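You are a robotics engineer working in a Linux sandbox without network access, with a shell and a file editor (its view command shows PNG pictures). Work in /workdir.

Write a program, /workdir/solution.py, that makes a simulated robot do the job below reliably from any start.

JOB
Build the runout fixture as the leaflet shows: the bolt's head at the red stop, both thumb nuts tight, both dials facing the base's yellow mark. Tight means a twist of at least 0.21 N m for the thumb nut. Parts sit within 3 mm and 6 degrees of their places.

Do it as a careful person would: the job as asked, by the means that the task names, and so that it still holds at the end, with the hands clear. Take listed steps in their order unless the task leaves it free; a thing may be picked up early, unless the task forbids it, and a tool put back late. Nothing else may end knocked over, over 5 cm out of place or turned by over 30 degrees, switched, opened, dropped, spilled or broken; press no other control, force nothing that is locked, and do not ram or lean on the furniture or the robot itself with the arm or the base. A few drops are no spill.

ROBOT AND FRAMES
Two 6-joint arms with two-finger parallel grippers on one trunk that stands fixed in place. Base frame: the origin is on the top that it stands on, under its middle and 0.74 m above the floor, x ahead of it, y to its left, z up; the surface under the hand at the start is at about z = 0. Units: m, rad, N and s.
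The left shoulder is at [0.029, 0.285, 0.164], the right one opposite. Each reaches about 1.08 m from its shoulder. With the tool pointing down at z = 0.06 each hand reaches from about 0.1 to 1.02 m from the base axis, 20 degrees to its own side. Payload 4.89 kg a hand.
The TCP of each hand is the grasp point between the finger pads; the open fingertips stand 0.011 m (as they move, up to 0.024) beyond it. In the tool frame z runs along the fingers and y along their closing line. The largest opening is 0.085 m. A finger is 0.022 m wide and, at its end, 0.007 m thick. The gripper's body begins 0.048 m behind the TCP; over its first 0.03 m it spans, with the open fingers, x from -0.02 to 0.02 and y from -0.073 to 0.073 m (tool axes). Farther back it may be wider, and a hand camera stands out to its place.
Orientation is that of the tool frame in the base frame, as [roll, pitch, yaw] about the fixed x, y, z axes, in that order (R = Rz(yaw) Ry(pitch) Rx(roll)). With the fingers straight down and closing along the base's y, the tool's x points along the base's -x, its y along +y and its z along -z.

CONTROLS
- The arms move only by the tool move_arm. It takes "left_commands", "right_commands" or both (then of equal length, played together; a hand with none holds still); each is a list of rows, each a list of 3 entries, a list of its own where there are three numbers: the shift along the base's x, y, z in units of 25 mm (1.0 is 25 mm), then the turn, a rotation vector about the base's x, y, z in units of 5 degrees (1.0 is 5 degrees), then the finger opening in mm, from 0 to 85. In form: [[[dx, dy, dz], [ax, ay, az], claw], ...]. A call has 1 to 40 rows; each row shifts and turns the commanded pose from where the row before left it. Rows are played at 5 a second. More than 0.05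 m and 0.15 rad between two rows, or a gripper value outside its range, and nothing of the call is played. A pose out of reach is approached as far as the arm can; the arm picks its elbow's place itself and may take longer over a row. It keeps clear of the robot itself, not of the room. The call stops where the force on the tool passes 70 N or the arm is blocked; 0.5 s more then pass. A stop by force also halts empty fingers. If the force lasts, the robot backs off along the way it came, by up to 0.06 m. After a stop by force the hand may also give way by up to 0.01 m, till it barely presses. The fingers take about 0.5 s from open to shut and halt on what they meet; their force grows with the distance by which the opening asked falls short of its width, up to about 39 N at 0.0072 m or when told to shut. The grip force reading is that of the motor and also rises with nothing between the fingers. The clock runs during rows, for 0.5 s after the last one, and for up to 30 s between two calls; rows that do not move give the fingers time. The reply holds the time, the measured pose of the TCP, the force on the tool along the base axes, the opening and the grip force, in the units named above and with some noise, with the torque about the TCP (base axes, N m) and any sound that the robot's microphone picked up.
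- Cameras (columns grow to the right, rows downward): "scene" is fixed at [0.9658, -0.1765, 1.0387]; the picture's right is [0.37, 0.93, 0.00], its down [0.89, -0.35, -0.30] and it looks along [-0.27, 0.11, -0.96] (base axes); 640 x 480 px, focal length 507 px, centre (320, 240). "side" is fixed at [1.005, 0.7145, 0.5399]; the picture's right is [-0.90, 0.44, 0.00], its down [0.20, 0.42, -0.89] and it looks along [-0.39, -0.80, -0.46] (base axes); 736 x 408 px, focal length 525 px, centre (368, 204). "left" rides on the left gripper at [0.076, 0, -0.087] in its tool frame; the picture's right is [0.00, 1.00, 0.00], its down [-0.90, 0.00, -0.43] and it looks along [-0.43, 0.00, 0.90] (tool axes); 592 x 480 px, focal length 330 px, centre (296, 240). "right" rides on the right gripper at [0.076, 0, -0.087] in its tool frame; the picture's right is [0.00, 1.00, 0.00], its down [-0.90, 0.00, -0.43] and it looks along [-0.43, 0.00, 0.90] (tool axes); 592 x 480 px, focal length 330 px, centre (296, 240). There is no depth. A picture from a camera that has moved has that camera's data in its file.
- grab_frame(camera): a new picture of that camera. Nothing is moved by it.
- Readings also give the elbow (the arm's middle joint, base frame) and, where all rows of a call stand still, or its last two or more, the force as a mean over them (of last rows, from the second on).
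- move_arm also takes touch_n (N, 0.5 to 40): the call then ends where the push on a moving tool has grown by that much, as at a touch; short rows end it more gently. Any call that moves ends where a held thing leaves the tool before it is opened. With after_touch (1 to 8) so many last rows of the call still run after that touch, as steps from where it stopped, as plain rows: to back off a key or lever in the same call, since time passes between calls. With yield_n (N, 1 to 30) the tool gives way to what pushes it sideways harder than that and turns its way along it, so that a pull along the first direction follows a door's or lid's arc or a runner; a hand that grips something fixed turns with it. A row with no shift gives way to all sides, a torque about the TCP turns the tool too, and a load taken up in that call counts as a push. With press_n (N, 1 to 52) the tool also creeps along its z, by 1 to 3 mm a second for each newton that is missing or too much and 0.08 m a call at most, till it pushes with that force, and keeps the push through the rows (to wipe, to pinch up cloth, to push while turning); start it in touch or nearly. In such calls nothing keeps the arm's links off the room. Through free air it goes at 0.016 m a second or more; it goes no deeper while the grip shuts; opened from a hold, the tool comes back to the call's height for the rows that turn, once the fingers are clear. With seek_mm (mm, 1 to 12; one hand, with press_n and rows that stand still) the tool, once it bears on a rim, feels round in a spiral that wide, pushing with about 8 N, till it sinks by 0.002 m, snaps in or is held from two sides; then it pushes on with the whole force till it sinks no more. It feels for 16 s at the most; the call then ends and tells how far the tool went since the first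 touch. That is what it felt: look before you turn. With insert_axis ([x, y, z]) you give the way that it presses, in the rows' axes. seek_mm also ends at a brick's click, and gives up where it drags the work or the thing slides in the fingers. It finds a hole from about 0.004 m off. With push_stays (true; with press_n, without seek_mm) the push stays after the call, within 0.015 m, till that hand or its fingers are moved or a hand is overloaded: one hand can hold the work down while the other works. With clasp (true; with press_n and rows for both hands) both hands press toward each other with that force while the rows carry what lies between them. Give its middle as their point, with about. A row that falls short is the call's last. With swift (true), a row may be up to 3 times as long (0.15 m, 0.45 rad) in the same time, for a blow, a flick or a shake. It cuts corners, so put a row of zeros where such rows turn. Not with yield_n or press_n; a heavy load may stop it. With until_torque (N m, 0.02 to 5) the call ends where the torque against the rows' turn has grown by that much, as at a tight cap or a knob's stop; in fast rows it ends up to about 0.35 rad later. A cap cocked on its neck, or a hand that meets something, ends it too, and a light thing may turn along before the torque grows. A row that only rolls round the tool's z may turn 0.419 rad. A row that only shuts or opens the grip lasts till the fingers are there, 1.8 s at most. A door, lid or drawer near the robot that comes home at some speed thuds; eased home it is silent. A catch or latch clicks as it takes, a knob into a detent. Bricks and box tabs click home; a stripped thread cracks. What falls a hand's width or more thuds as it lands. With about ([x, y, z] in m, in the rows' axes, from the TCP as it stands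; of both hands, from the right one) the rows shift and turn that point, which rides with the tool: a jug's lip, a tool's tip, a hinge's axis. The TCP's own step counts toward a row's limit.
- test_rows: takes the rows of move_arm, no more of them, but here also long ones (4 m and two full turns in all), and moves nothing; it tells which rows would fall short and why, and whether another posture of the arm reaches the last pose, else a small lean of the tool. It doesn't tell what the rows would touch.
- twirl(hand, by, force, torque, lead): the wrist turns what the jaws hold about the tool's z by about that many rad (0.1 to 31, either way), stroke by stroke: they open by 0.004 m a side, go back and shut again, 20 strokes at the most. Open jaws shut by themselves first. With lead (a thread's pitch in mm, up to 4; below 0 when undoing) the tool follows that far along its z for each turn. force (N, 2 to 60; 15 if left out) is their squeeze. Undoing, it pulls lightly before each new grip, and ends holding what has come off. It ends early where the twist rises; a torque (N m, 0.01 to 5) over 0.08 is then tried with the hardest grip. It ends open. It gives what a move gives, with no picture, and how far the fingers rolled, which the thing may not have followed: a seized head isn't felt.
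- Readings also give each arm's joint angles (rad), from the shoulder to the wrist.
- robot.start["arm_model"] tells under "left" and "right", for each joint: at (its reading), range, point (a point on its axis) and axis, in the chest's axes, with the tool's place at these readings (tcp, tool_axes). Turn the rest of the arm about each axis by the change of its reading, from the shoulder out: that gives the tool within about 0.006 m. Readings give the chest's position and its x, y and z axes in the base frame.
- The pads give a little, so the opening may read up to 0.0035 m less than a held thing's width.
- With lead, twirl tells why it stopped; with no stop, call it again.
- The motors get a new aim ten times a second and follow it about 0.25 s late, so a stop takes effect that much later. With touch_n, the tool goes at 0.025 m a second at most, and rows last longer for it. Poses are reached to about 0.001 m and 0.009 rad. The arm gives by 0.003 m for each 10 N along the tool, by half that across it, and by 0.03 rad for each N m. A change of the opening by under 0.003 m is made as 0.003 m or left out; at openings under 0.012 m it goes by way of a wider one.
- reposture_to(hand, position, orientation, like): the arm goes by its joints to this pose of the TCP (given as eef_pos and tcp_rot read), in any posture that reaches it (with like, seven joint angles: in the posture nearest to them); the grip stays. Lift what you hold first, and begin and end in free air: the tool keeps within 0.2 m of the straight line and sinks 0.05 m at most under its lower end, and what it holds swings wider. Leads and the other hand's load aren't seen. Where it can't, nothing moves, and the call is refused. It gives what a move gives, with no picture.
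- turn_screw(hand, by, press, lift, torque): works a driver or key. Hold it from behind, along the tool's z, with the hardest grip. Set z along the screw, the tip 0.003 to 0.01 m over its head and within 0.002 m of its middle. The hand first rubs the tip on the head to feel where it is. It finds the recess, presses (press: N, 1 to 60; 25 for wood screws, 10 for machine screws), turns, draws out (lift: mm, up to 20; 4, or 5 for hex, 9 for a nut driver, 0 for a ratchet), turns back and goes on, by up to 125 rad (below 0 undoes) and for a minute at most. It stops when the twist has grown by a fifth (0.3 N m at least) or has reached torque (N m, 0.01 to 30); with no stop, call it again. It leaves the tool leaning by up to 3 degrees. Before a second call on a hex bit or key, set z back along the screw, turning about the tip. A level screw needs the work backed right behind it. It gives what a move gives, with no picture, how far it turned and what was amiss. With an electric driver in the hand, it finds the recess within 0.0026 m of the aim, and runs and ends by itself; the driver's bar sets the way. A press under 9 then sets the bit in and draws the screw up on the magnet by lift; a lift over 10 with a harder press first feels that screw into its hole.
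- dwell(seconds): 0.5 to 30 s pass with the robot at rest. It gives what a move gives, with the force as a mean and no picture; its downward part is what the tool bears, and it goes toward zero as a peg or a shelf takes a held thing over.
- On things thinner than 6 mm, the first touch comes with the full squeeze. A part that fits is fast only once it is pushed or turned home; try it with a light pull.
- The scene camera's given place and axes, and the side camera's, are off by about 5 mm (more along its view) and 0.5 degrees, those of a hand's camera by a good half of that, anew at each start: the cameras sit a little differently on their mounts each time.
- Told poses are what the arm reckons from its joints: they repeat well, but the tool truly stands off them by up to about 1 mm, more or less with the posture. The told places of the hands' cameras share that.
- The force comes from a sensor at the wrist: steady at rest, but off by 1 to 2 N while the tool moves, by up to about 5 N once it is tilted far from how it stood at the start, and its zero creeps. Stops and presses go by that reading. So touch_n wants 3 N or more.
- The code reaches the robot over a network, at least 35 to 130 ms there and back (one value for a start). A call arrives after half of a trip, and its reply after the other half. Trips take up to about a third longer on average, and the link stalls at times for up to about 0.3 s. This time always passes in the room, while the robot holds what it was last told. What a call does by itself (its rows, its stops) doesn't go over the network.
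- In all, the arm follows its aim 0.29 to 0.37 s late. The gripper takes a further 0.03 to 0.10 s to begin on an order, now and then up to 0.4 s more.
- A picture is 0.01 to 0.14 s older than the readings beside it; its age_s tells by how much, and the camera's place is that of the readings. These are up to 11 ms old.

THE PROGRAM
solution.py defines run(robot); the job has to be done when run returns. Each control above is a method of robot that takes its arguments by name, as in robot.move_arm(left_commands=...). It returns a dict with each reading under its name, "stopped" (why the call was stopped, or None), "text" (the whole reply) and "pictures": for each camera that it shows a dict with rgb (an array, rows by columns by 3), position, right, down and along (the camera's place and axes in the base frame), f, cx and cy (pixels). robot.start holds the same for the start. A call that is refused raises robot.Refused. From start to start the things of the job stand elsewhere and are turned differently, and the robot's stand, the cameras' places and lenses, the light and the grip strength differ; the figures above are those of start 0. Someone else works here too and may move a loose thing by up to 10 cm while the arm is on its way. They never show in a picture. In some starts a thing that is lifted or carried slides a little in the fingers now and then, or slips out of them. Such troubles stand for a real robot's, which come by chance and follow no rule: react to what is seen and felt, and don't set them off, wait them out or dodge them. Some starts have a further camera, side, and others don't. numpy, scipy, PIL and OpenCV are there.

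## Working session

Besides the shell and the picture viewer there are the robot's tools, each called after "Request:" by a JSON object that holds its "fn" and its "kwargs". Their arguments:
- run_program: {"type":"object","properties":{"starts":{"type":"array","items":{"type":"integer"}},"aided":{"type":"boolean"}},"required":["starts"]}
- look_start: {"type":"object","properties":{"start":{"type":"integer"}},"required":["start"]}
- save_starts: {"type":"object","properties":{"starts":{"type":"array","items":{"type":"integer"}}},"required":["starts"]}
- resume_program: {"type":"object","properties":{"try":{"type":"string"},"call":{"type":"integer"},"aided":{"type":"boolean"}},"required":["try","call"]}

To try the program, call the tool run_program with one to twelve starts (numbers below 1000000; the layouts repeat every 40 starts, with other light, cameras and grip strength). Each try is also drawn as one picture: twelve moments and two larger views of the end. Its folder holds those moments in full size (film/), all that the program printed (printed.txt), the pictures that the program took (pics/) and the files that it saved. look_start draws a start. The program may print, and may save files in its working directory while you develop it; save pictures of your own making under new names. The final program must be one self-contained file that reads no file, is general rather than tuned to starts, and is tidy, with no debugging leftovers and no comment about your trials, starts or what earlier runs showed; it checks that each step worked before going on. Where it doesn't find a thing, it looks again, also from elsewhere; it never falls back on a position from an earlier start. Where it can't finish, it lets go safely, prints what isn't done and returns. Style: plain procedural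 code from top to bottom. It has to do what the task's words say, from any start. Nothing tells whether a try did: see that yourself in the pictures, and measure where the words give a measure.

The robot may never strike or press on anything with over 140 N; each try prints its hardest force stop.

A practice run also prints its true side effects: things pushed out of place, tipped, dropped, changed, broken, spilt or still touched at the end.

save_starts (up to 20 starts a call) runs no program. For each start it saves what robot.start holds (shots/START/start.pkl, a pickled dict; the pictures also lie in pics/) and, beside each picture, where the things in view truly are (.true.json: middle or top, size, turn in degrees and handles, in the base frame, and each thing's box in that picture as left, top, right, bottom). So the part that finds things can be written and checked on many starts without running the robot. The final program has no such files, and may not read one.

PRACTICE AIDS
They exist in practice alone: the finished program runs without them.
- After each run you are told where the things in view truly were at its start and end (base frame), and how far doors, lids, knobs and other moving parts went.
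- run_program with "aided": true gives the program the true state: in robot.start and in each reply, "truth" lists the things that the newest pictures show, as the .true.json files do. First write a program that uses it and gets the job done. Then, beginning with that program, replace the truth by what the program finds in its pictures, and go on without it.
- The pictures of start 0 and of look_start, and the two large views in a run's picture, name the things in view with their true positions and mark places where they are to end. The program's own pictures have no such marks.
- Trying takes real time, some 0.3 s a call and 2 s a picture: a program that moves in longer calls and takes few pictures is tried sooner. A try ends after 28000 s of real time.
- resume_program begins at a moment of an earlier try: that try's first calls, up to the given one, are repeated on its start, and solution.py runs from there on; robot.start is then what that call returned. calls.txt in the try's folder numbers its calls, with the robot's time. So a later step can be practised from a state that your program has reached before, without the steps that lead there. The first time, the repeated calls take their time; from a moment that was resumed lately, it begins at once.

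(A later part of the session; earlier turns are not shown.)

```bash
cd /workdir && cat src/f_room.py src/g_move.py
```

```text
# ---------------------------------------------------------------- room for the hand and the arm

MAP_LOW, MAP_SIZE = np.array([-0.5, -0.85]), (950, 1700)
MARGINS = (12, 6, 3, 1)


def map_cells(points):
    index = np.clip(np.rint((points[:, :2] - MAP_LOW) / MM).astype(int), 0, np.array(MAP_SIZE) - 1)
    return index[:, 0], index[:, 1]


def room_map(job, *without):
    """The height of the bench at each millimetre, with the things on it widened by each of the margins,
    and points on all that stands high enough to meet an arm. A part that is being looked for counts where it last was."""
    heights, tall = np.zeros(MAP_SIZE, np.float32), [-Z]
    standing = [t for t in job.things if t.state != "held" and not any(t is other for other in without)]
    for other in standing + job.doubted[-1:] * bool(job.searches):
        points = apply(other.pose, other.model.skin)
        np.maximum.at(heights, map_cells(points), points[:, 2].astype(np.float32))
        tall.append(points[points[:, 2] > 0.03][::11])
    wide = {m: cv2.dilate(heights, cv2.getStructuringElement(cv2.MORPH_ELLIPSE if m > 1 else cv2.MORPH_RECT, (2 * m + 1,) * 2))
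            for m in MARGINS}
    return Record(heights=wide, tall=cKDTree(np.vstack(tall)), shunned=job.shunned, known={})


def headroom(room, points, margin):
    """How far the points could sink before one of them touches."""
    return (points[:, 2] - room.heights[margin][map_cells(points)]).min()


def failures(room, arm, pose):
    """How often something has gone wrong with this hand at, above or below about this pose."""
    gaps = [gap(pose, other) for name, other in room.shunned if name == arm.name]
    return sum(norm(by[:2]) < 0.02 and norm(turn) < 0.35 for by, turn in gaps)


def fingertip(width):
    """How far the fingertips stand beyond the TCP at this opening, in millimetres."""
    return np.sqrt(57.5 ** 2 - (width / 2 - 5.5) ** 2) - 33


@lru_cache(None)
def fingers(opening, shut):
    """The solids that the fingers sweep between two openings (mm), in the tool frame."""
    inner, outer, tip, root = shut / 2, opening / 2, fingertip(shut), fingertip(opening)
    link = [(inner + 1, tip - 38), (7, -85), (70, -92), (max(68, outer + 32), -62), (outer + 32, tip - 45), (outer + 14, tip - 38)]
    return [solid for side in (EYE, spin(Z, 180)) for solid in (
        block((-11, 11), (inner, outer + 7), (root - 37.5, tip), place=side, skin=2.5, pitch=99),
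        block((-9, 9), (inner, outer + 14), (root - 42, tip - 6), place=side, skin=3.5, pitch=99),
        prism(cv2.convexHull(np.float32(link))[:, 0], -19, 19, side @ ALONG_X, skin=5, pitch=99))]


PALM = np.vstack([solid.skin for solid in (
    prism([(22, -48), (-22, -48), (-42, -82), (42, -82)], -20, 20, ALONG_X, skin=5), rod(78, -190, -85, skin=8),
    block((-53, -30), (-14, 14), (-122, -80), skin=5), block((35, 100), (-17, 17), (-120, -78), skin=5))])
HAND_CORNERS = np.vstack([lattice([-20, 20], [-75, 75], [-90, -50]), lattice([-11, 11], [-50, 50], [11]),
                          lattice([-53, 100], [-17, 17], [-120, -78]), lattice([-35, 35], [-35, 35], [-190])]) * MM


@lru_cache(None)
def hand_points(opening, shut):
    return np.vstack([PALM] + [solid.skin for solid in fingers(opening, shut)])


def joint_frames(arm, angles):
    """How each joint has moved the rest of the arm, in the bench frame."""
    frames = [inverse(arm.bench) @ arm.chest]
    for point, axis, turn in zip(arm.points, arm.axes, angles - arm.zero):
        step = frame(turn=axis * turn)
        step[:3, 3] = point - step[:3, :3] @ point
        frames.append(frames[-1] @ step)
    return np.array(frames[1:])


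def joint_lines(arm, frames):
    return (np.einsum("nij,nj->ni", frames[:, :3, :3], arm.points) + frames[:, :3, 3],
            np.einsum("nij,nj->ni", frames[:, :3, :3], arm.axes))


def solve(arm, pose):
    """The joint angles for a tool pose in the arm's usual posture, or None."""
    angles = arm.zero.copy()
    for _ in range(30):
        frames = joint_frames(arm, angles)
        tool = frames[-1] @ arm.tool
        error = np.concatenate(gap(tool, pose))
        points, axes = joint_lines(arm, frames)
        if norm(error) < 2e-3:
            angles[-1] = (angles[-1] + np.pi) % (2 * np.pi) - np.pi
            inside = (angles > arm.ranges[:, 0] + 0.1) & (angles < arm.ranges[:, 1] - 0.1)
            return angles if (inside | (norm(axes) == 0)).all() else None
        if abs(error[3:] @ axes[-1]) > 0.5:
            angles[-1] += error[3:] @ axes[-1]
            continue
        slopes = np.c_[np.cross(axes, tool[:3, 3] - points), axes]
        step = slopes @ np.linalg.solve(slopes.T @ slopes + 1e-4 * np.eye(6), error)
        angles[:-1] = np.clip(angles + step / max(1, abs(step).max() / 0.4), *arm.ranges.T)[:-1]
        angles[-1] += step[-1] / max(1, abs(step).max() / 0.4)
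    return None


def arm_clearance(arm, room, angles):
    """The least distance from the arm's links to the table and the things on it, or from the hand to its own shoulder."""
    frames = joint_frames(arm, angles)
    points, axes = joint_lines(arm, frames)
    elbow = points[3] + (points[1] - points[3]) @ axes[1] * axes[1]
    wrist = points[6] + (points[5] - points[6]) @ axes[6] * axes[6]
    shoulder = points[1] + 0.03 * unit(points[1] - points[0])
    links = [(shoulder, shoulder, 0.065), (points[1], elbow, 0.05), (elbow, points[3], 0.06), (points[3], points[4], 0.045),
             (points[4], points[5], 0.048), (points[5], wrist, 0.048)]
    centres = np.vstack([np.linspace(a, b, 20) for a, b, _ in links])
    outer = np.minimum(room.tall.query(centres)[0], centres[:, 2] - 0.03) - np.repeat([link[2] for link in links], 20)
    inner = norm(apply(frames[-1] @ arm.tool, HAND_CORNERS)[:, None, :2] - np.linspace(points[0], points[1], 6)[:, :2]) - 0.086
    return min(outer.min(), inner.min())


# ---------------------------------------------------------------- moving and looking

DOWN = spin(Y, 180)
GIVE = 0.42 * MM  # how far a pressing hand stays behind its commanded pose, for each newton


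def read(arm, reply):
    arm.told = frame(reply[arm.name + "_eef_pos"], Rotation.from_euler("xyz", reply[arm.name + "_tcp_rot"]).as_rotvec())
    arm.pose = inverse(arm.bench) @ arm.told
    arm.angles = np.array(reply[arm.name + "_joint angles"])
    arm.width = reply[arm.name + "_gripper_width"] / MM
    arm.force = np.array(reply[arm.name + "_wrist_force"])
    arm.torque, arm.squeeze = np.array(reply[arm.name + "_ft_torque"]), reply[arm.name + "_grasp_force"]  # dev


def camera_pose(picture):
    return frame(picture["position"], Rotation.from_matrix(np.c_[picture["right"], picture["down"], picture["along"]]).as_rotvec())


def make_arm(start, name, side):
    """bench: the bench frame as this arm reckons it. aim: its commanded pose. mount: its camera in the tool frame."""
    model = start["arm_model"][name]
    chest = frame(start["chest position"], Rotation.from_matrix(np.transpose(start["chest axes"])).as_rotvec())
    arm = Record(name=name, side=side, bench=EYE, chest=chest, opening=85, load=None, grip=None, parked=False,
                 zero=np.array(model["at"]), ranges=np.array(model["range"]),
                 points=np.array(model["point"]), axes=np.array(model["axis"]),
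                 tool=frame(model["tcp"], Rotation.from_matrix(np.transpose(model["tool_axes"])).as_rotvec()))
    read(arm, start)
    arm.aim = arm.told
    arm.mount = arm.told_mount = inverse(arm.told) @ camera_pose(start["pictures"][name])
    return arm


def move(job, arm, poses, opening=None, stride=40, rest=0, **options):
    """Leads the tool through the poses in rows of at most `stride` mm. Returns why it stopped early, or None."""
    arm.opening = arm.opening if opening is None else opening
    arm.parked = False
    rows = []
    for pose in poses:
        by, turn = gap(arm.aim, arm.bench @ pose)
        count = int(max(norm(by) / (stride * MM), norm(turn) / 0.14)) + 1
        rows += [[(by / count / 0.025).tolist(), (np.degrees(turn) / count / 5).tolist(), float(arm.opening)]] * count
        arm.aim = arm.bench @ pose
    rows += [[[0, 0, 0], [0, 0, 0], float(arm.opening)]] * rest
    for first in range(0, len(rows), 40):
        reply = job.robot.move_arm(**{arm.name + "_commands": rows[first:first + 40]}, **options)
        read(arm, reply)
        if reply["stopped"]:
            break
    trace(job, arm, reply, rows, options)  # dev
    by, turn = gap(arm.aim, arm.told)
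    adrift = reply["stopped"] or "press_n" in options or norm(by) > 4 * MM or norm(turn) > 0.03
    arm.aim = arm.told if adrift else moved(arm.aim, 0.2 * by, 0.2 * turn)
    if "press_n" in options and not reply["stopped"]:
        arm.aim = moved(arm.aim, -GIVE * max(0, arm.force[2]) * Z)
    if arm.load and arm.width < 3:
        part, arm.load = arm.load, None
        part.pose = arm.pose @ inverse(arm.grip)
        raise forget(job, part, "slipped out of the fingers")
    if arm.load and abs(arm.width - arm.grip_width) > 4:
        arm.grip_width = arm.width
        raise Trouble(f"the {arm.load.name} has turned in the fingers")
    return reply["stopped"]


def aimed(arm):
    return inverse(arm.bench) @ arm.aim


def carried_points(arm):
    """The hand's outline, with what it holds, in the tool frame."""
    if arm.load is None:
        return hand_points(round(arm.opening), round(arm.opening))
    return np.vstack([hand_points(round(arm.width), round(arm.width)), apply(inverse(arm.grip), arm.load.model.skin[::3])])


def route(arm, room, target, points):
    """Poses that lead up, across and down to the target, just high enough for the hand and the arm to clear
    everything, and if need be in a bow round the shoulder; none if there is no such way."""
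    end, start = solve(arm, target), aimed(arm)
    if end is None:
        return []
    by = target[:3, 3] - start[:3, 3]
    needed = min(0, *(arm_clearance(arm, room, angles) for angles in (arm.angles, end))) - 2 * MM
    for bow in 0, 0.06, 0.14:
        count = int(max((norm(by[:2]) + 2 * bow) / 0.04, abs(end - arm.angles).max() / 0.13)) + 1
        shares = np.arange(count + 1) / count
        path = [joint_frames(arm, arm.angles + share * (end - arm.angles))[-1] @ arm.tool for share in shares[1:-1]]
        path = [moved(pose, start[:3, 3] + share * by + bow * np.sin(np.pi * share) * X - pose[:3, 3])
                for pose, share in zip([start, *path, target], shares)]
        safe = max(pose[2, 3] - headroom(room, apply(pose, points), 12) for pose in path) + (30 if arm.load else 15) * MM
        for height in safe + np.arange(0, 0.3, 0.04):
            heights = np.interp(shares, (0, 1), (max(height, start[2, 3]), max(height, target[2, 3])))
            across = [moved(pose, (z - pose[2, 3]) * Z) for pose, z in zip(path, heights)]
            postures = (solve(arm, pose) for pose in across[1:-1:2])
            if all(angles is None or arm_clearance(arm, room, angles) > needed for angles in postures):
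                return across[:1] * 2 * int(height > start[2, 3]) + across[1:] + [across[-1], target] * int(height > target[2, 3])
    return []


def go(job, arm, target, opening=None, rest=0):
    points = carried_points(arm)
    if opening is not None:
        points = np.vstack([points, hand_points(opening, opening)])
    poses = route(arm, room_map(job), target, points)
    stopped = move(job, arm, poses, opening, stride=45, rest=rest) if poses else "there is no free way"
    if stopped or norm(gap(arm.pose, target)[0]) > 5 * MM:
        job.shunned.append((arm.name, target))
        raise Trouble(f"the {arm.name} arm did not get there ({stopped or 'it fell short'})")


def park(job, arm):
    go(job, arm, inverse(arm.bench) @ frame([0.3, 0.31 * arm.side, 0.62]) @ DOWN)
    arm.parked = True


def park_both(job):
    for arm in sorted(job.arms, key=lambda arm: arm.parked):
        park(job, arm)


def travel(job, arm, target, opening=None, rest=0):
    """Takes the hand to a pose, once the other arm is out of the way."""
    for other in job.arms:
        if other is not arm and not other.parked:
            park(job, other)
    go(job, arm, target, opening, rest)


def take_view(job, arm):
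    picture = job.robot.grab_frame(camera=arm.name)["pictures"][arm.name]
    told = camera_pose(picture) @ inverse(arm.told_mount)
    told[:3, 3] = arm.told[:3, 3]
    corners = [apply(inverse(arm.mount), solid.corners) for solid in fingers(round(arm.width) + 2, round(arm.width))]
    view = make_view(picture, inverse(arm.bench) @ told @ arm.mount, [c[:, :2] / np.maximum(c[:, 2:], 0.01) for c in corners])
    view.open[-50:] = 0
    view.told = told
    keep_view(job, arm, view)  # dev
    return view


def heading(pose):
    """The tool's turn about the vertical in degrees; at zero the hand camera is on the robot's side of it."""
    return np.degrees(np.arctan2(-pose[0, 1], pose[1, 1]))


def look_from(job, arm, eye, yaw, pitch=0):
    """A view with the camera at that place, or as near to it as the hand and the arm find room; None if they don't."""
    room, points = room_map(job), hand_points(85, 0)
    pose = spin(Z, yaw) @ spin(Y, pitch) @ DOWN
    pose[:3, 3] = eye - pose[:3, :3] @ arm.mount[:3, 3]
    for _ in range(8):
        pose = moved(pose, max(0, 15 * MM - headroom(room, apply(pose, points), 12)) * Z)
        angles = solve(arm, pose)
        if angles is not None and arm_clearance(arm, room, angles) > 3 * MM and not failures(room, arm, pose):
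            travel(job, arm, pose, 85, rest=1)
            return take_view(job, arm)
        pose = moved(pose, 0.025 * unit(np.array([0, 0.1 * arm.side, pose[2, 3]]) - pose[:3, 3]))
    return None


def look_at_base(job, arm, looks):
    views = []
    for yaw, pitch, distance in looks:
        ray = (spin(Z, yaw * arm.side) @ spin(Y, pitch - 15))[:3, 2]
        views.append(look_from(job, arm, BASE_TOP * MM * Z + distance * ray, yaw * arm.side, pitch))
    return [view for view in views if view]


def calibrate_arm(arm, base_views, other_views=()):
    arm.mount, arm.bench, score = calibrate(base_views, [view.told for view in base_views], arm.mount, arm.bench)
    print("calibrated", arm.name, arm.bench[:3, 3], np.concatenate(gap(arm.told_mount, arm.mount)) * 1000, score)  # dev
    arm.pose = inverse(arm.bench) @ arm.told
    for view in [*base_views, *other_views]:
        view.pose = inverse(arm.bench) @ view.told @ arm.mount
    if score < 0.45:
        raise Trouble("the base is not seen clearly")


def sweep(job, arm, aside=0):
    """Views of this arm's half of the table: outward along the back, then inward along the front."""
    looks = ([(-0.02, y, -90) for y in steps(0.13, 0.49, 0.1)] + [(-0.08, 0.42, -30), (0.08, 0.38, 30)]
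             + [(0.16, y, 90) for y in steps(0.01, 0.37, 0.1)[::-1]])
    views = [look_from(job, arm, np.array([x + aside, (y + aside) * arm.side, 0.3]), yaw * arm.side) for x, y, yaw in looks]
    return [view for view in views if view]


def locate_base(job, arm):
    """Finds the base, which fixes the bench frame and the places of the holders."""
    for x, y in (0.45, 0), (0.42, -0.1), (0.42, 0.1), (0.52, 0):
        view = look_from(job, arm, np.array([x, y, 0.47]), 0, 10)
        base, score = find_base(view) if view else (None, 0)
        if score > 0.4:
            job.things = [thing("holder", model, pose, "fixed") for model, pose in HOLDERS]
            for each in job.arms:
                each.bench, each.pose = base, inverse(base) @ each.told
            return
    raise Stuck("the base was not found")


def locate_leaflet(job, arm):
    """Finds the leaflet's stand, and returns the view that shows it."""
    for x, y, pitch in (0.02, 0.01, 46), (0, 0.05, 44), (0.04, 0.04, 50):
        view = look_from(job, arm, np.array([x, y * arm.side, 0.48]), 0, pitch)
        pose, score = find_leaflet(view) if view else (None, 0)
        if view: note("located", "leaflet", pose, job.leaflet.pose if job.leaflet else EYE, score)  # dev
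        if score > 0.25:
            if job.leaflet is None:
                job.leaflet = thing("leaflet", LEAFLET, pose, "fixed")
                job.things.append(job.leaflet)
            job.leaflet.pose = pose
            return view
    raise Trouble("the leaflet is not seen")


def survey(job):
    """Finds the base and the leaflet, calibrates both hand cameras on the base, and finds everything else."""
    if not job.things:
        locate_base(job, job.arms[0])
    views, cloths = [take_view(job, job.arms[0]), locate_leaflet(job, job.arms[0])], []
    for arm in job.arms:
        base_views = look_at_base(job, arm, [(0, 0, 0.2), (0, 28, 0.22), (-60, 10, 0.21), (-100, -20, 0.24)])
        own = sweep(job, arm)
        base_views += look_at_base(job, arm, [(100, -20, 0.24), (60, 10, 0.21)])
        calibrate_arm(arm, base_views, own + (views if arm is job.arms[0] else []))
        views += base_views + own
        cloths.append(thing("cloth", find_cloth(own, arm.side), EYE, "fixed"))
    job.leaflet.pose = job.leaflet_home = find_leaflet(views.pop(1))[0]
    job.things += cloths
    identify(job, views)
```

```bash
cd /workdir && cat src/h_plan.py src/i_carry.py
```

```text
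# ---------------------------------------------------------------- choosing grips

EASY = 3


@lru_cache(None)
def grips(name):
    """The ways to grip a part: for each turn of the tool in the part's frame, the tool's places, the firmest first."""
    sort, ways = KINDS[name], []
    offsets = lattice([0] if name == "nut" else np.arange(-12, 13, 3), [0], np.r_[-2:6, 6:20:2]) * MM
    for held in sort.holds:
        middle = held.patch.mean(0)
        for lean, flip in lattice(np.arange(0, 360, 7.5), [0, 180] if len(sort.turns) == 1 else [0]):
            turn = moved(held.place, -held.place[:3, 3]) @ spin(Y, lean) @ DOWN @ spin(Z, flip)
            local = ((held.patch - middle) @ turn[:3, :3])[None] - offsets[:, None]
            covered, after_sliding = (((abs(local[..., 0]) < 11.1 * MM) & (local[..., 2] < end * MM)).mean(1) for end in (0.1, -6.9))
            costs = held.cost + 2.5 * (1 - covered) + 0.8 * (1 - after_sliding) + 15 * abs(offsets[:, 0]) + 15 * offsets[:, 2]
            origins = middle + (offsets - fingertip(held.width) * MM * Z) @ turn[:3, :3].T
            skin = sort.model.skin[::5] @ turn[:3, :3]
            behind = skin[abs(skin[:, 0] - middle @ turn[:3, 0]) < 35 * MM, 2].min() - origins @ turn[:3, 2]
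            places = [(costs[i], moved(turn, origins[i])) for i in np.argsort(costs) if covered[i] > 0.4 and behind[i] > -45 * MM]
            skin = apply(inverse(places[0][1]), sort.model.skin[::5]) if places else None
            if places and all(depth_in(solid, skin).max() < MM for solid in fingers(held.width + 16, held.width)):
                ways.append(Record(turn=turn, width=held.width, places=places, origins=np.array([p[:3, 3] for _, p in places])))
    return ways


def tilt(pose):
    return np.degrees(np.arccos(np.clip(-pose[..., 2, 2], -1, 1)))


def way_out(pose):
    """The direction nearest to straight up in which open fingers slide off what they held."""
    return unit(Z - pose[2, 1] * pose[:3, 1])


def maybe_free(room, pose, way):
    """A rough test of all the places of one way to grip a part at this pose: where might the hand have room?"""
    key = pose.round(4).tobytes(), id(way)
    if key not in room.known:
        points = hand_points(min(85, way.width + 6), way.width)[::13] @ (pose @ way.turn)[:3, :3].T
        cloud = (apply(pose, way.origins)[:, None] + points).reshape(-1, 3)
        room.known[key] = (cloud[:, 2] > room.heights[1][map_cells(cloud)] + MM).reshape(len(way.origins), -1).all(1)
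    return room.known[key]


def hand_ease(room, pose, width):
    """What it costs to have the hand at this pose (more where it is tight), and how far it may open there."""
    key = pose.round(4).tobytes(), width
    if key not in room.known:
        room.known[key] = np.inf, 0
        for cost, margin, spare in (1.6, 1, 6), (0.8, 3, 8), (0.3, 3, 14), (0, 6, 16):
            points = apply(pose, hand_points(min(85, width + spare), width))
            if headroom(room, points, margin) < 1.4 * MM or headroom(room, points + 20 * MM * way_out(pose), margin) < 0:
                break
            room.known[key] = cost, min(85, width + spare)
    return room.known[key]


def arm_ease(room, pose, arm):
    """What it costs to have the arm at this pose, and its joint angles there."""
    key = pose.round(4).tobytes(), arm.name
    if key not in room.known:
        angles = solve(arm, pose)
        clearance = -1 if angles is None else arm_clearance(arm, room, angles)
        room.known[key] = (np.inf, arm.zero) if clearance < 0 else (
            60 * max(0, 20 * MM - clearance) + max(0, abs(angles[-1]) - 2.6)
            + 20 * max(0, -arm.side * (arm.bench @ pose)[1, 3] - 0.22) + 2 * failures(room, arm, pose), angles)
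    return room.known[key]


def reaches(arm, pose):
    return all(solve(arm, moved(pose, height * Z)) is not None for height in (0, 0.08))


def plan_carry(room, arms, name, pose, goals, extras, most_tilt, limit=np.inf):
    """The easiest way to take a part from a pose to one of the goals, each with its extra cost; None if there is none."""
    starts, goals, options = pose @ np.array(KINDS[name].alike), np.array(goals), []
    for way in grips(name):
        taking, leaving = starts @ way.turn, goals @ way.turn
        ending = np.where(tilt(leaving) < most_tilt + 1, (tilt(leaving) / 50) ** 2 + extras, np.inf)
        for k in np.flatnonzero(tilt(taking) < 65) if ending.min() < np.inf else ():
            turning = np.arccos(np.clip((leaving[:, :3, :3] * taking[k, :3, :3]).sum((1, 2)) / 2 - 0.5, -1, 1))
            for arm in arms:
                least = ((tilt(taking[k]) / 50) ** 2 + 2 * max(0, -arm.side * pose[1, 3])
                         + 0.12 * norm(gap(arm.pose, taking[k])[1]) + ending + 0.12 * turning)
                options.append((least.min() + way.places[0][0], least, way, starts[k], arm))
    best = None
    for lowest, least, way, start, arm in sorted(options, key=lambda option: option[0]):
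        for k in np.flatnonzero(maybe_free(room, start, way)) if lowest < limit else ():
            firmness, grip = way.places[k]
            reach, angles = arm_ease(room, start @ way.places[0][1], arm)
            spent = firmness + reach + 0.12 * max(0, abs(angles - arm.angles).max() - np.pi)
            for end in np.argsort(least):
                if least[end] + spent >= limit:
                    break
                if maybe_free(room, goals[end], way)[k]:
                    there, final = arm_ease(room, goals[end] @ way.places[0][1], arm)
                    cost = least[end] + spent + there + 0.3 * max(0, abs(final - angles).max() - np.pi)
                    tight, opening = hand_ease(room, start @ grip, way.width) if cost < limit else (np.inf, 0)
                    cramped, release = hand_ease(room, goals[end] @ grip, way.width) if cost + tight < limit else (np.inf, 0)
                    if cost + tight + cramped < limit and reaches(arm, start @ grip) and reaches(arm, goals[end] @ grip):
                        best = Record(cost=cost + tight + cramped, arm=arm, start=start, grip=grip, width=way.width,
                                      opening=opening, release=release, goal=goals[end], choice=end)
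                        limit = best.cost - 0.03
    return best


def free_spots(room, part):
    """A few points on the mat with much room about them."""
    space = cv2.distanceTransform(np.uint8(room.heights[3] < (MAT_TOP + 1) * MM), cv2.DIST_L2, 5)
    spots = lattice(*(steps(low + 40, high - 40, 10) for low, high in MAT), [MAT_TOP]) * MM
    worth = np.minimum(space[map_cells(spots)], 70) - 60 * norm(spots - part.pose[:3, 3]) - 30 * abs(spots[:, 1])
    chosen = []
    for spot in spots[np.argsort(-worth)]:
        if len(chosen) < 4 and all(norm(spot - other) > 0.06 for other in chosen + [part.pose[:3, 3]]):
            chosen.append(spot)
    return chosen


def free_places(room, part):
    """Poses for the part at the free spots, in each way that it can lie."""
    sort = KINDS[part.name]
    places = [resting(sort.model, frame(spot) @ spin(Z, yaw) @ frame(turn=turn_between(rest, Z)), MAT_TOP)
              for spot in free_spots(room, part) for rest in sort.rests for yaw in range(0, 360, 30)]
    return [place for place in places if headroom(room, apply(place, sort.model.skin), 6) > -MM]


def plan_step(room, arms, part, goals, most_tilt):
    """The next carry on a part's way to one of the goals: straight there, or to a free place for a new grip.
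    With no goals, the part is only to be taken out of the way."""
    direct = plan_carry(room, arms, part.name, part.pose, goals, 0, most_tilt) if len(goals) else None
    places = [] if direct and direct.cost < EASY + 1 + tilt(direct.goal @ direct.grip) / 30 else free_places(room, part)
    later = np.array([EASY + 5 * (1 - place[2, 2]) * (part.name != "dial") for place in places])
    settled = (later > EASY + 1) | (len(goals) == 0)
    for count in range(25 if places else 0):
        aside = plan_carry(room, arms, part.name, part.pose, places, later + 20 * (count == 24) * ~settled, 60,
                           direct.cost if direct else np.inf)
        if aside is None:
            break
        if settled[aside.choice]:
            aside.final = False
            return aside
        onward = plan_carry(room, arms, part.name, aside.goal, goals, 0, most_tilt)
        later[aside.choice] += max(0, (onward.cost if onward else 12) - 1 - most_tilt / 40)
        settled[aside.choice] = True
    if direct:
        direct.final = True
    return direct


# ---------------------------------------------------------------- carrying one part

SINK = [0, 0, -1]
NUT_TORQUE = 0.3
PUSHED = ("dowel", "stop", "column")
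WASHER_DROP = 6
SLIDING = np.eye(6)[[0, 2, 4]]


def close_views(job, arm, point, yaw, height=175):
    """Near views of a point, from both sides and from behind."""
    eyes = apply(frame(point) @ spin(Z, yaw), np.array([(-0.18, -0.37, 1), (-0.18, 0.37, 1), (-0.6, 0, 0.95)]) * height * MM)
    if norm(eyes[1] - arm.pose[:3, 3]) < norm(eyes[0] - arm.pose[:3, 3]):
        eyes = eyes[[1, 0, 2]]
    return [view for view in (look_from(job, arm, eye, yaw) for eye in eyes) if view]


def locate(job, arm, part, yaw):
    """Corrects the poses of a part and of its loose neighbours from near by."""
    views = close_views(job, arm, part.pose[:3, 3], yaw, np.clip(3.4 * part.model.radius / MM, 175, 230) if part.name != "dial" else 175)
    for other in near(job.things, part.pose[:3, 3], 0.05, part):
        if other.state == "loose" and len(views_of(views, other.pose[:3, 3])) == 3:
            refit(job, other, views)
    if refit(job, part, views, thorough=True) <= 0:
        raise forget(job, part, "is not where it was")


def across_ray(view, pose, by):
    return norm(np.cross(by, unit(pose[:3, 3] - view.pose[:3, 3])))


def still_there(job, arm, part, if_hidden):
    """Whether one picture from where the hand is shows the part at its pose."""
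    view, others = take_view(job, arm), near(others_than(job, part), part.pose[:3, 3], 0.12)
    pose, score = fit(part.model, part.pose, [view], others, (3, 2, 1.5, 1), FLAT)
    note("glance", part.name, pose, part.pose, score)  # dev
    if len(visible_edges(view, part.model, part.pose, others)) < 0.35 * len(visible_edges(view, part.model, part.pose)):
        return if_hidden
    return score > KINDS[part.name].sure - 0.05 and across_ray(view, pose, gap(pose, part.pose)[0]) < 2.2 * MM


def clear_above(room, pose, points, way):
    """The pose drawn back along the way till the points are well above everything."""
    while headroom(room, apply(pose, points), 3) < 8 * MM:
        pose = moved(pose, 2 * MM * way)
    return pose


def height_over(arm, pose):
    return arm.pose[2, 3] - pose[2, 3]


def take(job, part, plan):
    """Grips a part and notes how it looks between the fingers."""
    arm, grasp = plan.arm, plan.start @ plan.grip
    hover = clear_above(room_map(job), grasp, hand_points(plan.opening, 0), way_out(grasp))
    travel(job, arm, hover, plan.opening, rest=1)
    if not still_there(job, arm, part, if_hidden=True):
        job.shunned.append((arm.name, grasp))
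        raise forget(job, part, "has been moved")
    if part.name == "washer":
        move(job, arm, [moved(grasp, -4 * MM * Z)], stride=3, touch_n=4)
    else:
        move(job, arm, [grasp], stride=5, touch_n=6)
    if height_over(arm, grasp) > 2.5 * MM:
        job.shunned.append((arm.name, grasp))
        raise forget(job, part, "could not be reached: the fingers met something")
    move(job, arm, [], 0, rest=2)
    if abs(arm.width - plan.width) > 3.5:
        width = arm.width
        job.shunned.append((arm.name, grasp))
        move(job, arm, [], plan.opening, rest=1)
        raise forget(job, part, f"was missed: the fingers shut to {width:.0f} mm")
    arm.load, arm.grip_width, part.state = part, arm.width, "held"
    arm.grip = plan.grip @ frame(apply(inverse(grasp), arm.pose[:3, 3]) * [1, 0, 1])
    view = take_view(job, arm)
    arm.snapshot = snapshot(view, part.model, view.pose @ inverse(arm.grip @ arm.mount), near(job.things, part.pose[:3, 3], 0.03))


def slid_poses(held, asides, turns):
    return [moved(shift(x, 0, z) @ held, turn=np.radians(turn) * Y) for x, z, turn in lattice(asides, (0, 4, 8), turns)]


def part_in_hand(view, held, look, edge_on):
    """Where a part is in the tool frame, judging by its look when it was gripped, and how well that fits.
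    Of a dial seen edge on only the edges across it count, and it is taken to slide along the fingers alone."""
    asides, freedom = ((0,), SLIDING[1:]) if edge_on else ((0, -4, 4), SLIDING)
    if edge_on:
        look = Record(edges=look.edges[abs(look.edges[:, 3]) > 0.3], solids=[], radius=look.radius)
    best, score = held, fit(look, held, [view], (), (1,), freedom)[1]
    for turns, ways, surer in ((0,), freedom[:-1], 0.06), ((-16, -8, 0, 8, 16), freedom, 0.1):
        pose, rival = best_fit(look, slid_poses(held, asides, turns), [view], freedom=ways)
        if rival > score + surer:
            best, score = pose, rival
    return best, score


def dial_in_hand(view, held):
    """The same for a dial held by its rim, which can also roll between the pads: only its stem and its cap show that."""
    pose, _ = best_fit(DIAL, slid_poses(held, (0, -4, 4), (0, -10, 10)), [view], freedom=SLIDING)
    rolling = np.r_[0, 0, 0, pose[:3, 0]][None]
    rolls = [(*fit(STEM, pose @ spin(X, roll), [view], (), (1.5, 1), rolling), abs(roll)) for roll in range(-15, 16)]
    rolled, score, _ = max(rolls, key=lambda found: found[1] - 0.004 * found[2])
    pose, score = fit(DIAL, rolled if score > 0.235 else pose, [view], (), (1.5, 1, 1), np.vstack([SLIDING, rolling]))
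    return pose if norm(apply(pose, DIAL.corners) - apply(held, DIAL.corners)).max() > 1.5 * MM else held, score - 0.1


def has_slid(job, arm):
    """Looks at the part between the fingers and corrects the grip if it has slid along the pads or turned on them."""
    view, held, dial = take_view(job, arm), inverse(arm.grip), arm.load.name == "dial"
    view.pose = arm.mount
    pose, score = dial_in_hand(view, held) if dial and abs(held[1, 0]) < 0.5 else part_in_hand(view, held, arm.snapshot, dial)
    note("slide", arm.load.name, pose, held, score)  # dev
    if score < 0.2:
        raise Trouble(f"the {arm.load.name} lies askew in the fingers")
    arm.grip = inverse(pose)
    return pose is not held


def let_go(job, arm, opening):
    """Opens the fingers and draws them off."""
    part, here = arm.load, arm.pose
    part.pose, part.state, arm.load = here @ inverse(arm.grip), "loose", None
    move(job, arm, [], opening, rest=2)
    move(job, arm, [clear_above(room_map(job), aimed(arm), hand_points(opening, 0), way_out(here))], stride=12, rest=1)


def lower(job, arm, target):
    """Lowers the held part till it touches."""
    move(job, arm, [moved(target, -3 * MM * Z)], stride=4, touch_n=4)
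    note("lowered", arm.load.name, arm.pose, target, 0)  # dev


def tap_in(job, arm, target, depth):
    """Where a dial's plunger has met the rim of its hole, taps round about till it sinks in. Tells whether it did."""
    for x, y in np.vstack([circle(7, sides=6), circle(14, sides=10)]):
        if height_over(arm, target) < depth - 6 * MM:
            return True
        spot = shift(x, y, 0) @ target
        move(job, arm, [moved(arm.pose, 5 * MM * Z), moved(spot, (height_over(arm, target) + 5 * MM) * Z)], rest=1)
        lower(job, arm, spot)
    return False


def put(job, plan):
    """Lifts the held part, brings it to its goal and lets go once it is felt to be in place."""
    arm, part, room = plan.arm, plan.arm.load, room_map(job)
    depth = -headroom(room, apply(plan.goal, part.model.skin), 1)
    inserted = depth > 4 * MM
    goal = shift(0, 1.8 * (part.name == "bolt" and inserted), 0) @ plan.goal
    move(job, arm, [moved(aimed(arm), 25 * MM * Z)], stride=8)
    for _ in range(5):
        travel(job, arm, moved(clear_above(room, goal @ arm.grip, carried_points(arm), Z), 16 * MM * Z), rest=1)
        if has_slid(job, arm):
            continue
        if inserted and part.name == "nut" and abs(inverse(arm.grip)[0, 3]) > 2 * MM:
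            raise Trouble("the nut is held off its axis")
        target = goal @ arm.grip
        lower(job, arm, target)
        if not inserted or part.name in ("nut", "bolt"):
            break
        if (part.name != "dial" or tap_in(job, arm, target, depth)) and slide_in(job, arm, target, depth):
            break
    else:
        job.shunned.append((arm.name, goal @ arm.grip))
        raise Trouble(f"the {part.name} does not go into its place")
    if inserted and part.name == "nut":
        tighten(job, arm, target)
    if inserted and part.name == "bolt":
        move(job, arm, [moved(plan.goal @ arm.grip, height_over(arm, target) * Z)], rest=1)
    let_go(job, arm, plan.release)
    if inserted and part.name in PUSHED:
        push_home(job, arm, part, plan.goal)


def slide_in(job, arm, target, depth):
    """Presses the held part down, feeling round for the hole where it bears on a rim. Tells whether it went in."""
    mouth, sinking = min(depth - 2.5 * MM, 12 * MM), True
    force = 16 if arm.load.name == "dowel" else 9
    for _ in range(6):
        before = height_over(arm, target)
        if before < (1.5 * MM if sinking else mouth):
            break
        if sinking:
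            move(job, arm, [], rest=8, press_n=force, yield_n=1.5, insert_axis=SINK)
            note("pressed", arm.load.name, arm.pose, target, 0)  # dev
            sinking = before - 4 * MM > height_over(arm, target) > 3 * MM
        else:
            move(job, arm, [], rest=2, press_n=force, seek_mm=5, insert_axis=SINK)
            note("sought", arm.load.name, arm.pose, target, 0)  # dev
            if height_over(arm, target) > before - 4 * MM:
                break
    went_in = height_over(arm, target) < mouth
    move(job, arm, [arm.pose])
    return went_in


def top_press(part, goal, hand):
    """The hand's pose when its shut fingertips rest on the part at its goal."""
    return moved(hand, goal[:3, 3] + (part.model.corners[:, 2].max() + fingertip(0) * MM) * Z - hand[:3, 3])


def push_home(job, arm, part, goal):
    """Presses on the part's top with the shut fingertips till it is at its height."""
    home = top_press(part, goal, aimed(arm))
    move(job, arm, [moved(home, height_over(arm, home) * Z)], 0, rest=1)
    move(job, arm, [home], stride=4, touch_n=4)
    for force in range(20, 53, 8):
        before = height_over(arm, home)
        move(job, arm, [], rest=7, press_n=force, yield_n=1.5)
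        note("pushed", part.name, arm.pose, home, force)  # dev
        if before - 0.3 * MM < height_over(arm, home) < 1.5 * MM:
            break
    part.pose = moved(goal, height_over(arm, home) * Z)
    move(job, arm, [moved(arm.pose, 15 * MM * Z)], 28, stride=12, rest=1)


def twirl(job, arm, by):
    reply = job.robot.twirl(hand=arm.name, by=by, force=15, torque=NUT_TORQUE * (1 if by > 0 else 2), lead=1.5 * np.sign(by))
    read(arm, reply)
    arm.aim = arm.told
    note(f"twirled {reply['fingers rolled']} {reply['stopped']} w{arm.width}", "nut", arm.pose, arm.pose, 0)  # dev
    return reply["stopped"] or ""


def tighten(job, arm, target):
    """Screws the held nut down and notes whether the torque was reached."""
    for _ in range(5):
        stopped = twirl(job, arm, 31)
        if stopped or height_over(arm, target) < -4 * MM:
            break
    arm.load.tight = "torque asked" in stopped


def finish(job, part, plan):
    """Drives home a part that already stands in its place. A nut that went tight too early is first eased back."""
    arm = plan.arm
    if part.name == "nut":
        take(job, part, plan)
        if part.tight:
            twirl(job, arm, -7)
        tighten(job, arm, plan.goal @ arm.grip)
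        let_go(job, arm, plan.release)
    else:
        travel(job, arm, moved(top_press(part, plan.goal, plan.goal @ plan.grip), 25 * MM * Z), 0)
        push_home(job, arm, part, plan.goal)


def is_at(part, goal):
    if KINDS[part.name].round:
        return norm(gap(part.pose, goal)[0]) < 2.6 * MM and abs(part.pose[:3, 2] @ goal[:3, 2]) > np.cos(np.radians(10))
    if part.name == "bolt":
        return norm(gap(part.pose, goal)[0]) < 2.6 * MM and degrees_between(part.pose[:3, 1], goal[:3, 1]) < 5
    misses = [gap(part.pose @ turn, goal) for turn in KINDS[part.name].alike]
    return any(norm(by) < 2.6 * MM and norm(turn) < np.radians(5) for by, turn in misses)


def drag(job, part):
    """Draws a part that cannot be gripped a little way toward free room, under the shut fingertips."""
    room, points = room_map(job, part), apply(part.pose, part.model.skin)
    top = points[np.argmax(points[:, 2] - 0.7 * norm(points[:, :2] - part.pose[:2, 3]))]
    ways = [way for way in np.c_[circle(0.08), np.zeros(24)] if (TABLE_LOW + 0.06 < (top + way)[:2]).all() and (top + way)[0] < 0.23]
    ways.sort(key=lambda way: sum((points[:, 2] < room.heights[margin][map_cells(points + share * way)] - 2 * MM).mean()
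                                  for margin in MARGINS for share in (0.3, 0.6, 1)))
    hands = [frame(top) @ spin(Z, yaw) @ spin(Y, lean) @ DOWN @ shift(0, 0, -fingertip(0) - 0.2 * abs(lean))
             for lean, yaw in lattice((0, 20, -20, 40, -40), range(0, 360, 30))]
    costs = [(tilt(hand) / 30 + sum(hand_ease(room, pose, 0)[0] + arm_ease(room, pose, arm)[0] for pose in (hand, moved(hand, way))), arm, hand, way)
             for way in ways[:1] for hand in hands for arm in job.arms]
    cost, arm, hand, way = min(costs, key=lambda option: option[0], default=(np.inf,) * 4)
    if cost > 6:
        raise forget(job, part, "leaves no room for the fingers")
    print("drag", part.name, arm.name, cost, way * 1000, tilt(hand))  # dev
    locate(job, arm, part, heading(hand))
    if norm(apply(part.pose, part.model.skin) - top).min() < 2 * MM:
        job.shunned.append((arm.name, hand))
        travel(job, arm, clear_above(room_map(job), moved(hand, 10 * MM * Z), hand_points(0, 0), Z), 0)
        move(job, arm, [moved(hand, -4 * MM * Z)], stride=3, touch_n=4)
        move(job, arm, [moved(arm.pose, way)], stride=3, press_n=6, insert_axis=SINK)
        move(job, arm, [moved(arm.pose, 30 * MM * Z)], stride=10)
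        part.pose = moved(part.pose, way)
        locate(job, arm, part, heading(hand))


def confirm(job, arm, part, goal):
    """Makes sure by sight where a part lies that has just been let go."""
    if not (is_at(part, goal) and still_there(job, arm, part, if_hidden=False)):
        locate(job, arm, part, heading(arm.pose))


def carry(job, part, goals, most_tilt=0):
    """Takes a part one step toward one of the goals, or out of the way if there are none. Tells whether it found a way."""
    drop = shift(0, 0, WASHER_DROP * (part.name == "washer"))
    goals = [drop @ goal for goal in goals]
    plan = plan_step(room_map(job, part), job.arms, part, goals, most_tilt)
    if plan:
        locate(job, plan.arm, part, heading(plan.start @ plan.grip))
        plan = plan_step(room_map(job, part), [plan.arm], part, goals, most_tilt)
    if not plan:
        return False
    print("plan", part.name, plan.arm.name, plan.final, round(plan.cost, 1), tilt(plan.start @ plan.grip).round(), tilt(plan.goal @ plan.grip).round(), plan.width, plan.opening, plan.release, (inverse(plan.grip)[:3, 3] * 1000).round())  # dev
    if plan.final and part.name in (*PUSHED, "nut") and is_started(part.pose, plan.goal):
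        finish(job, part, plan)
    else:
        take(job, part, plan)
        put(job, plan)
    if plan.final and part.name == "washer":
        part.pose = plan.goal = inverse(drop) @ plan.goal
    confirm(job, plan.arm, part, plan.goal)
    return True
```

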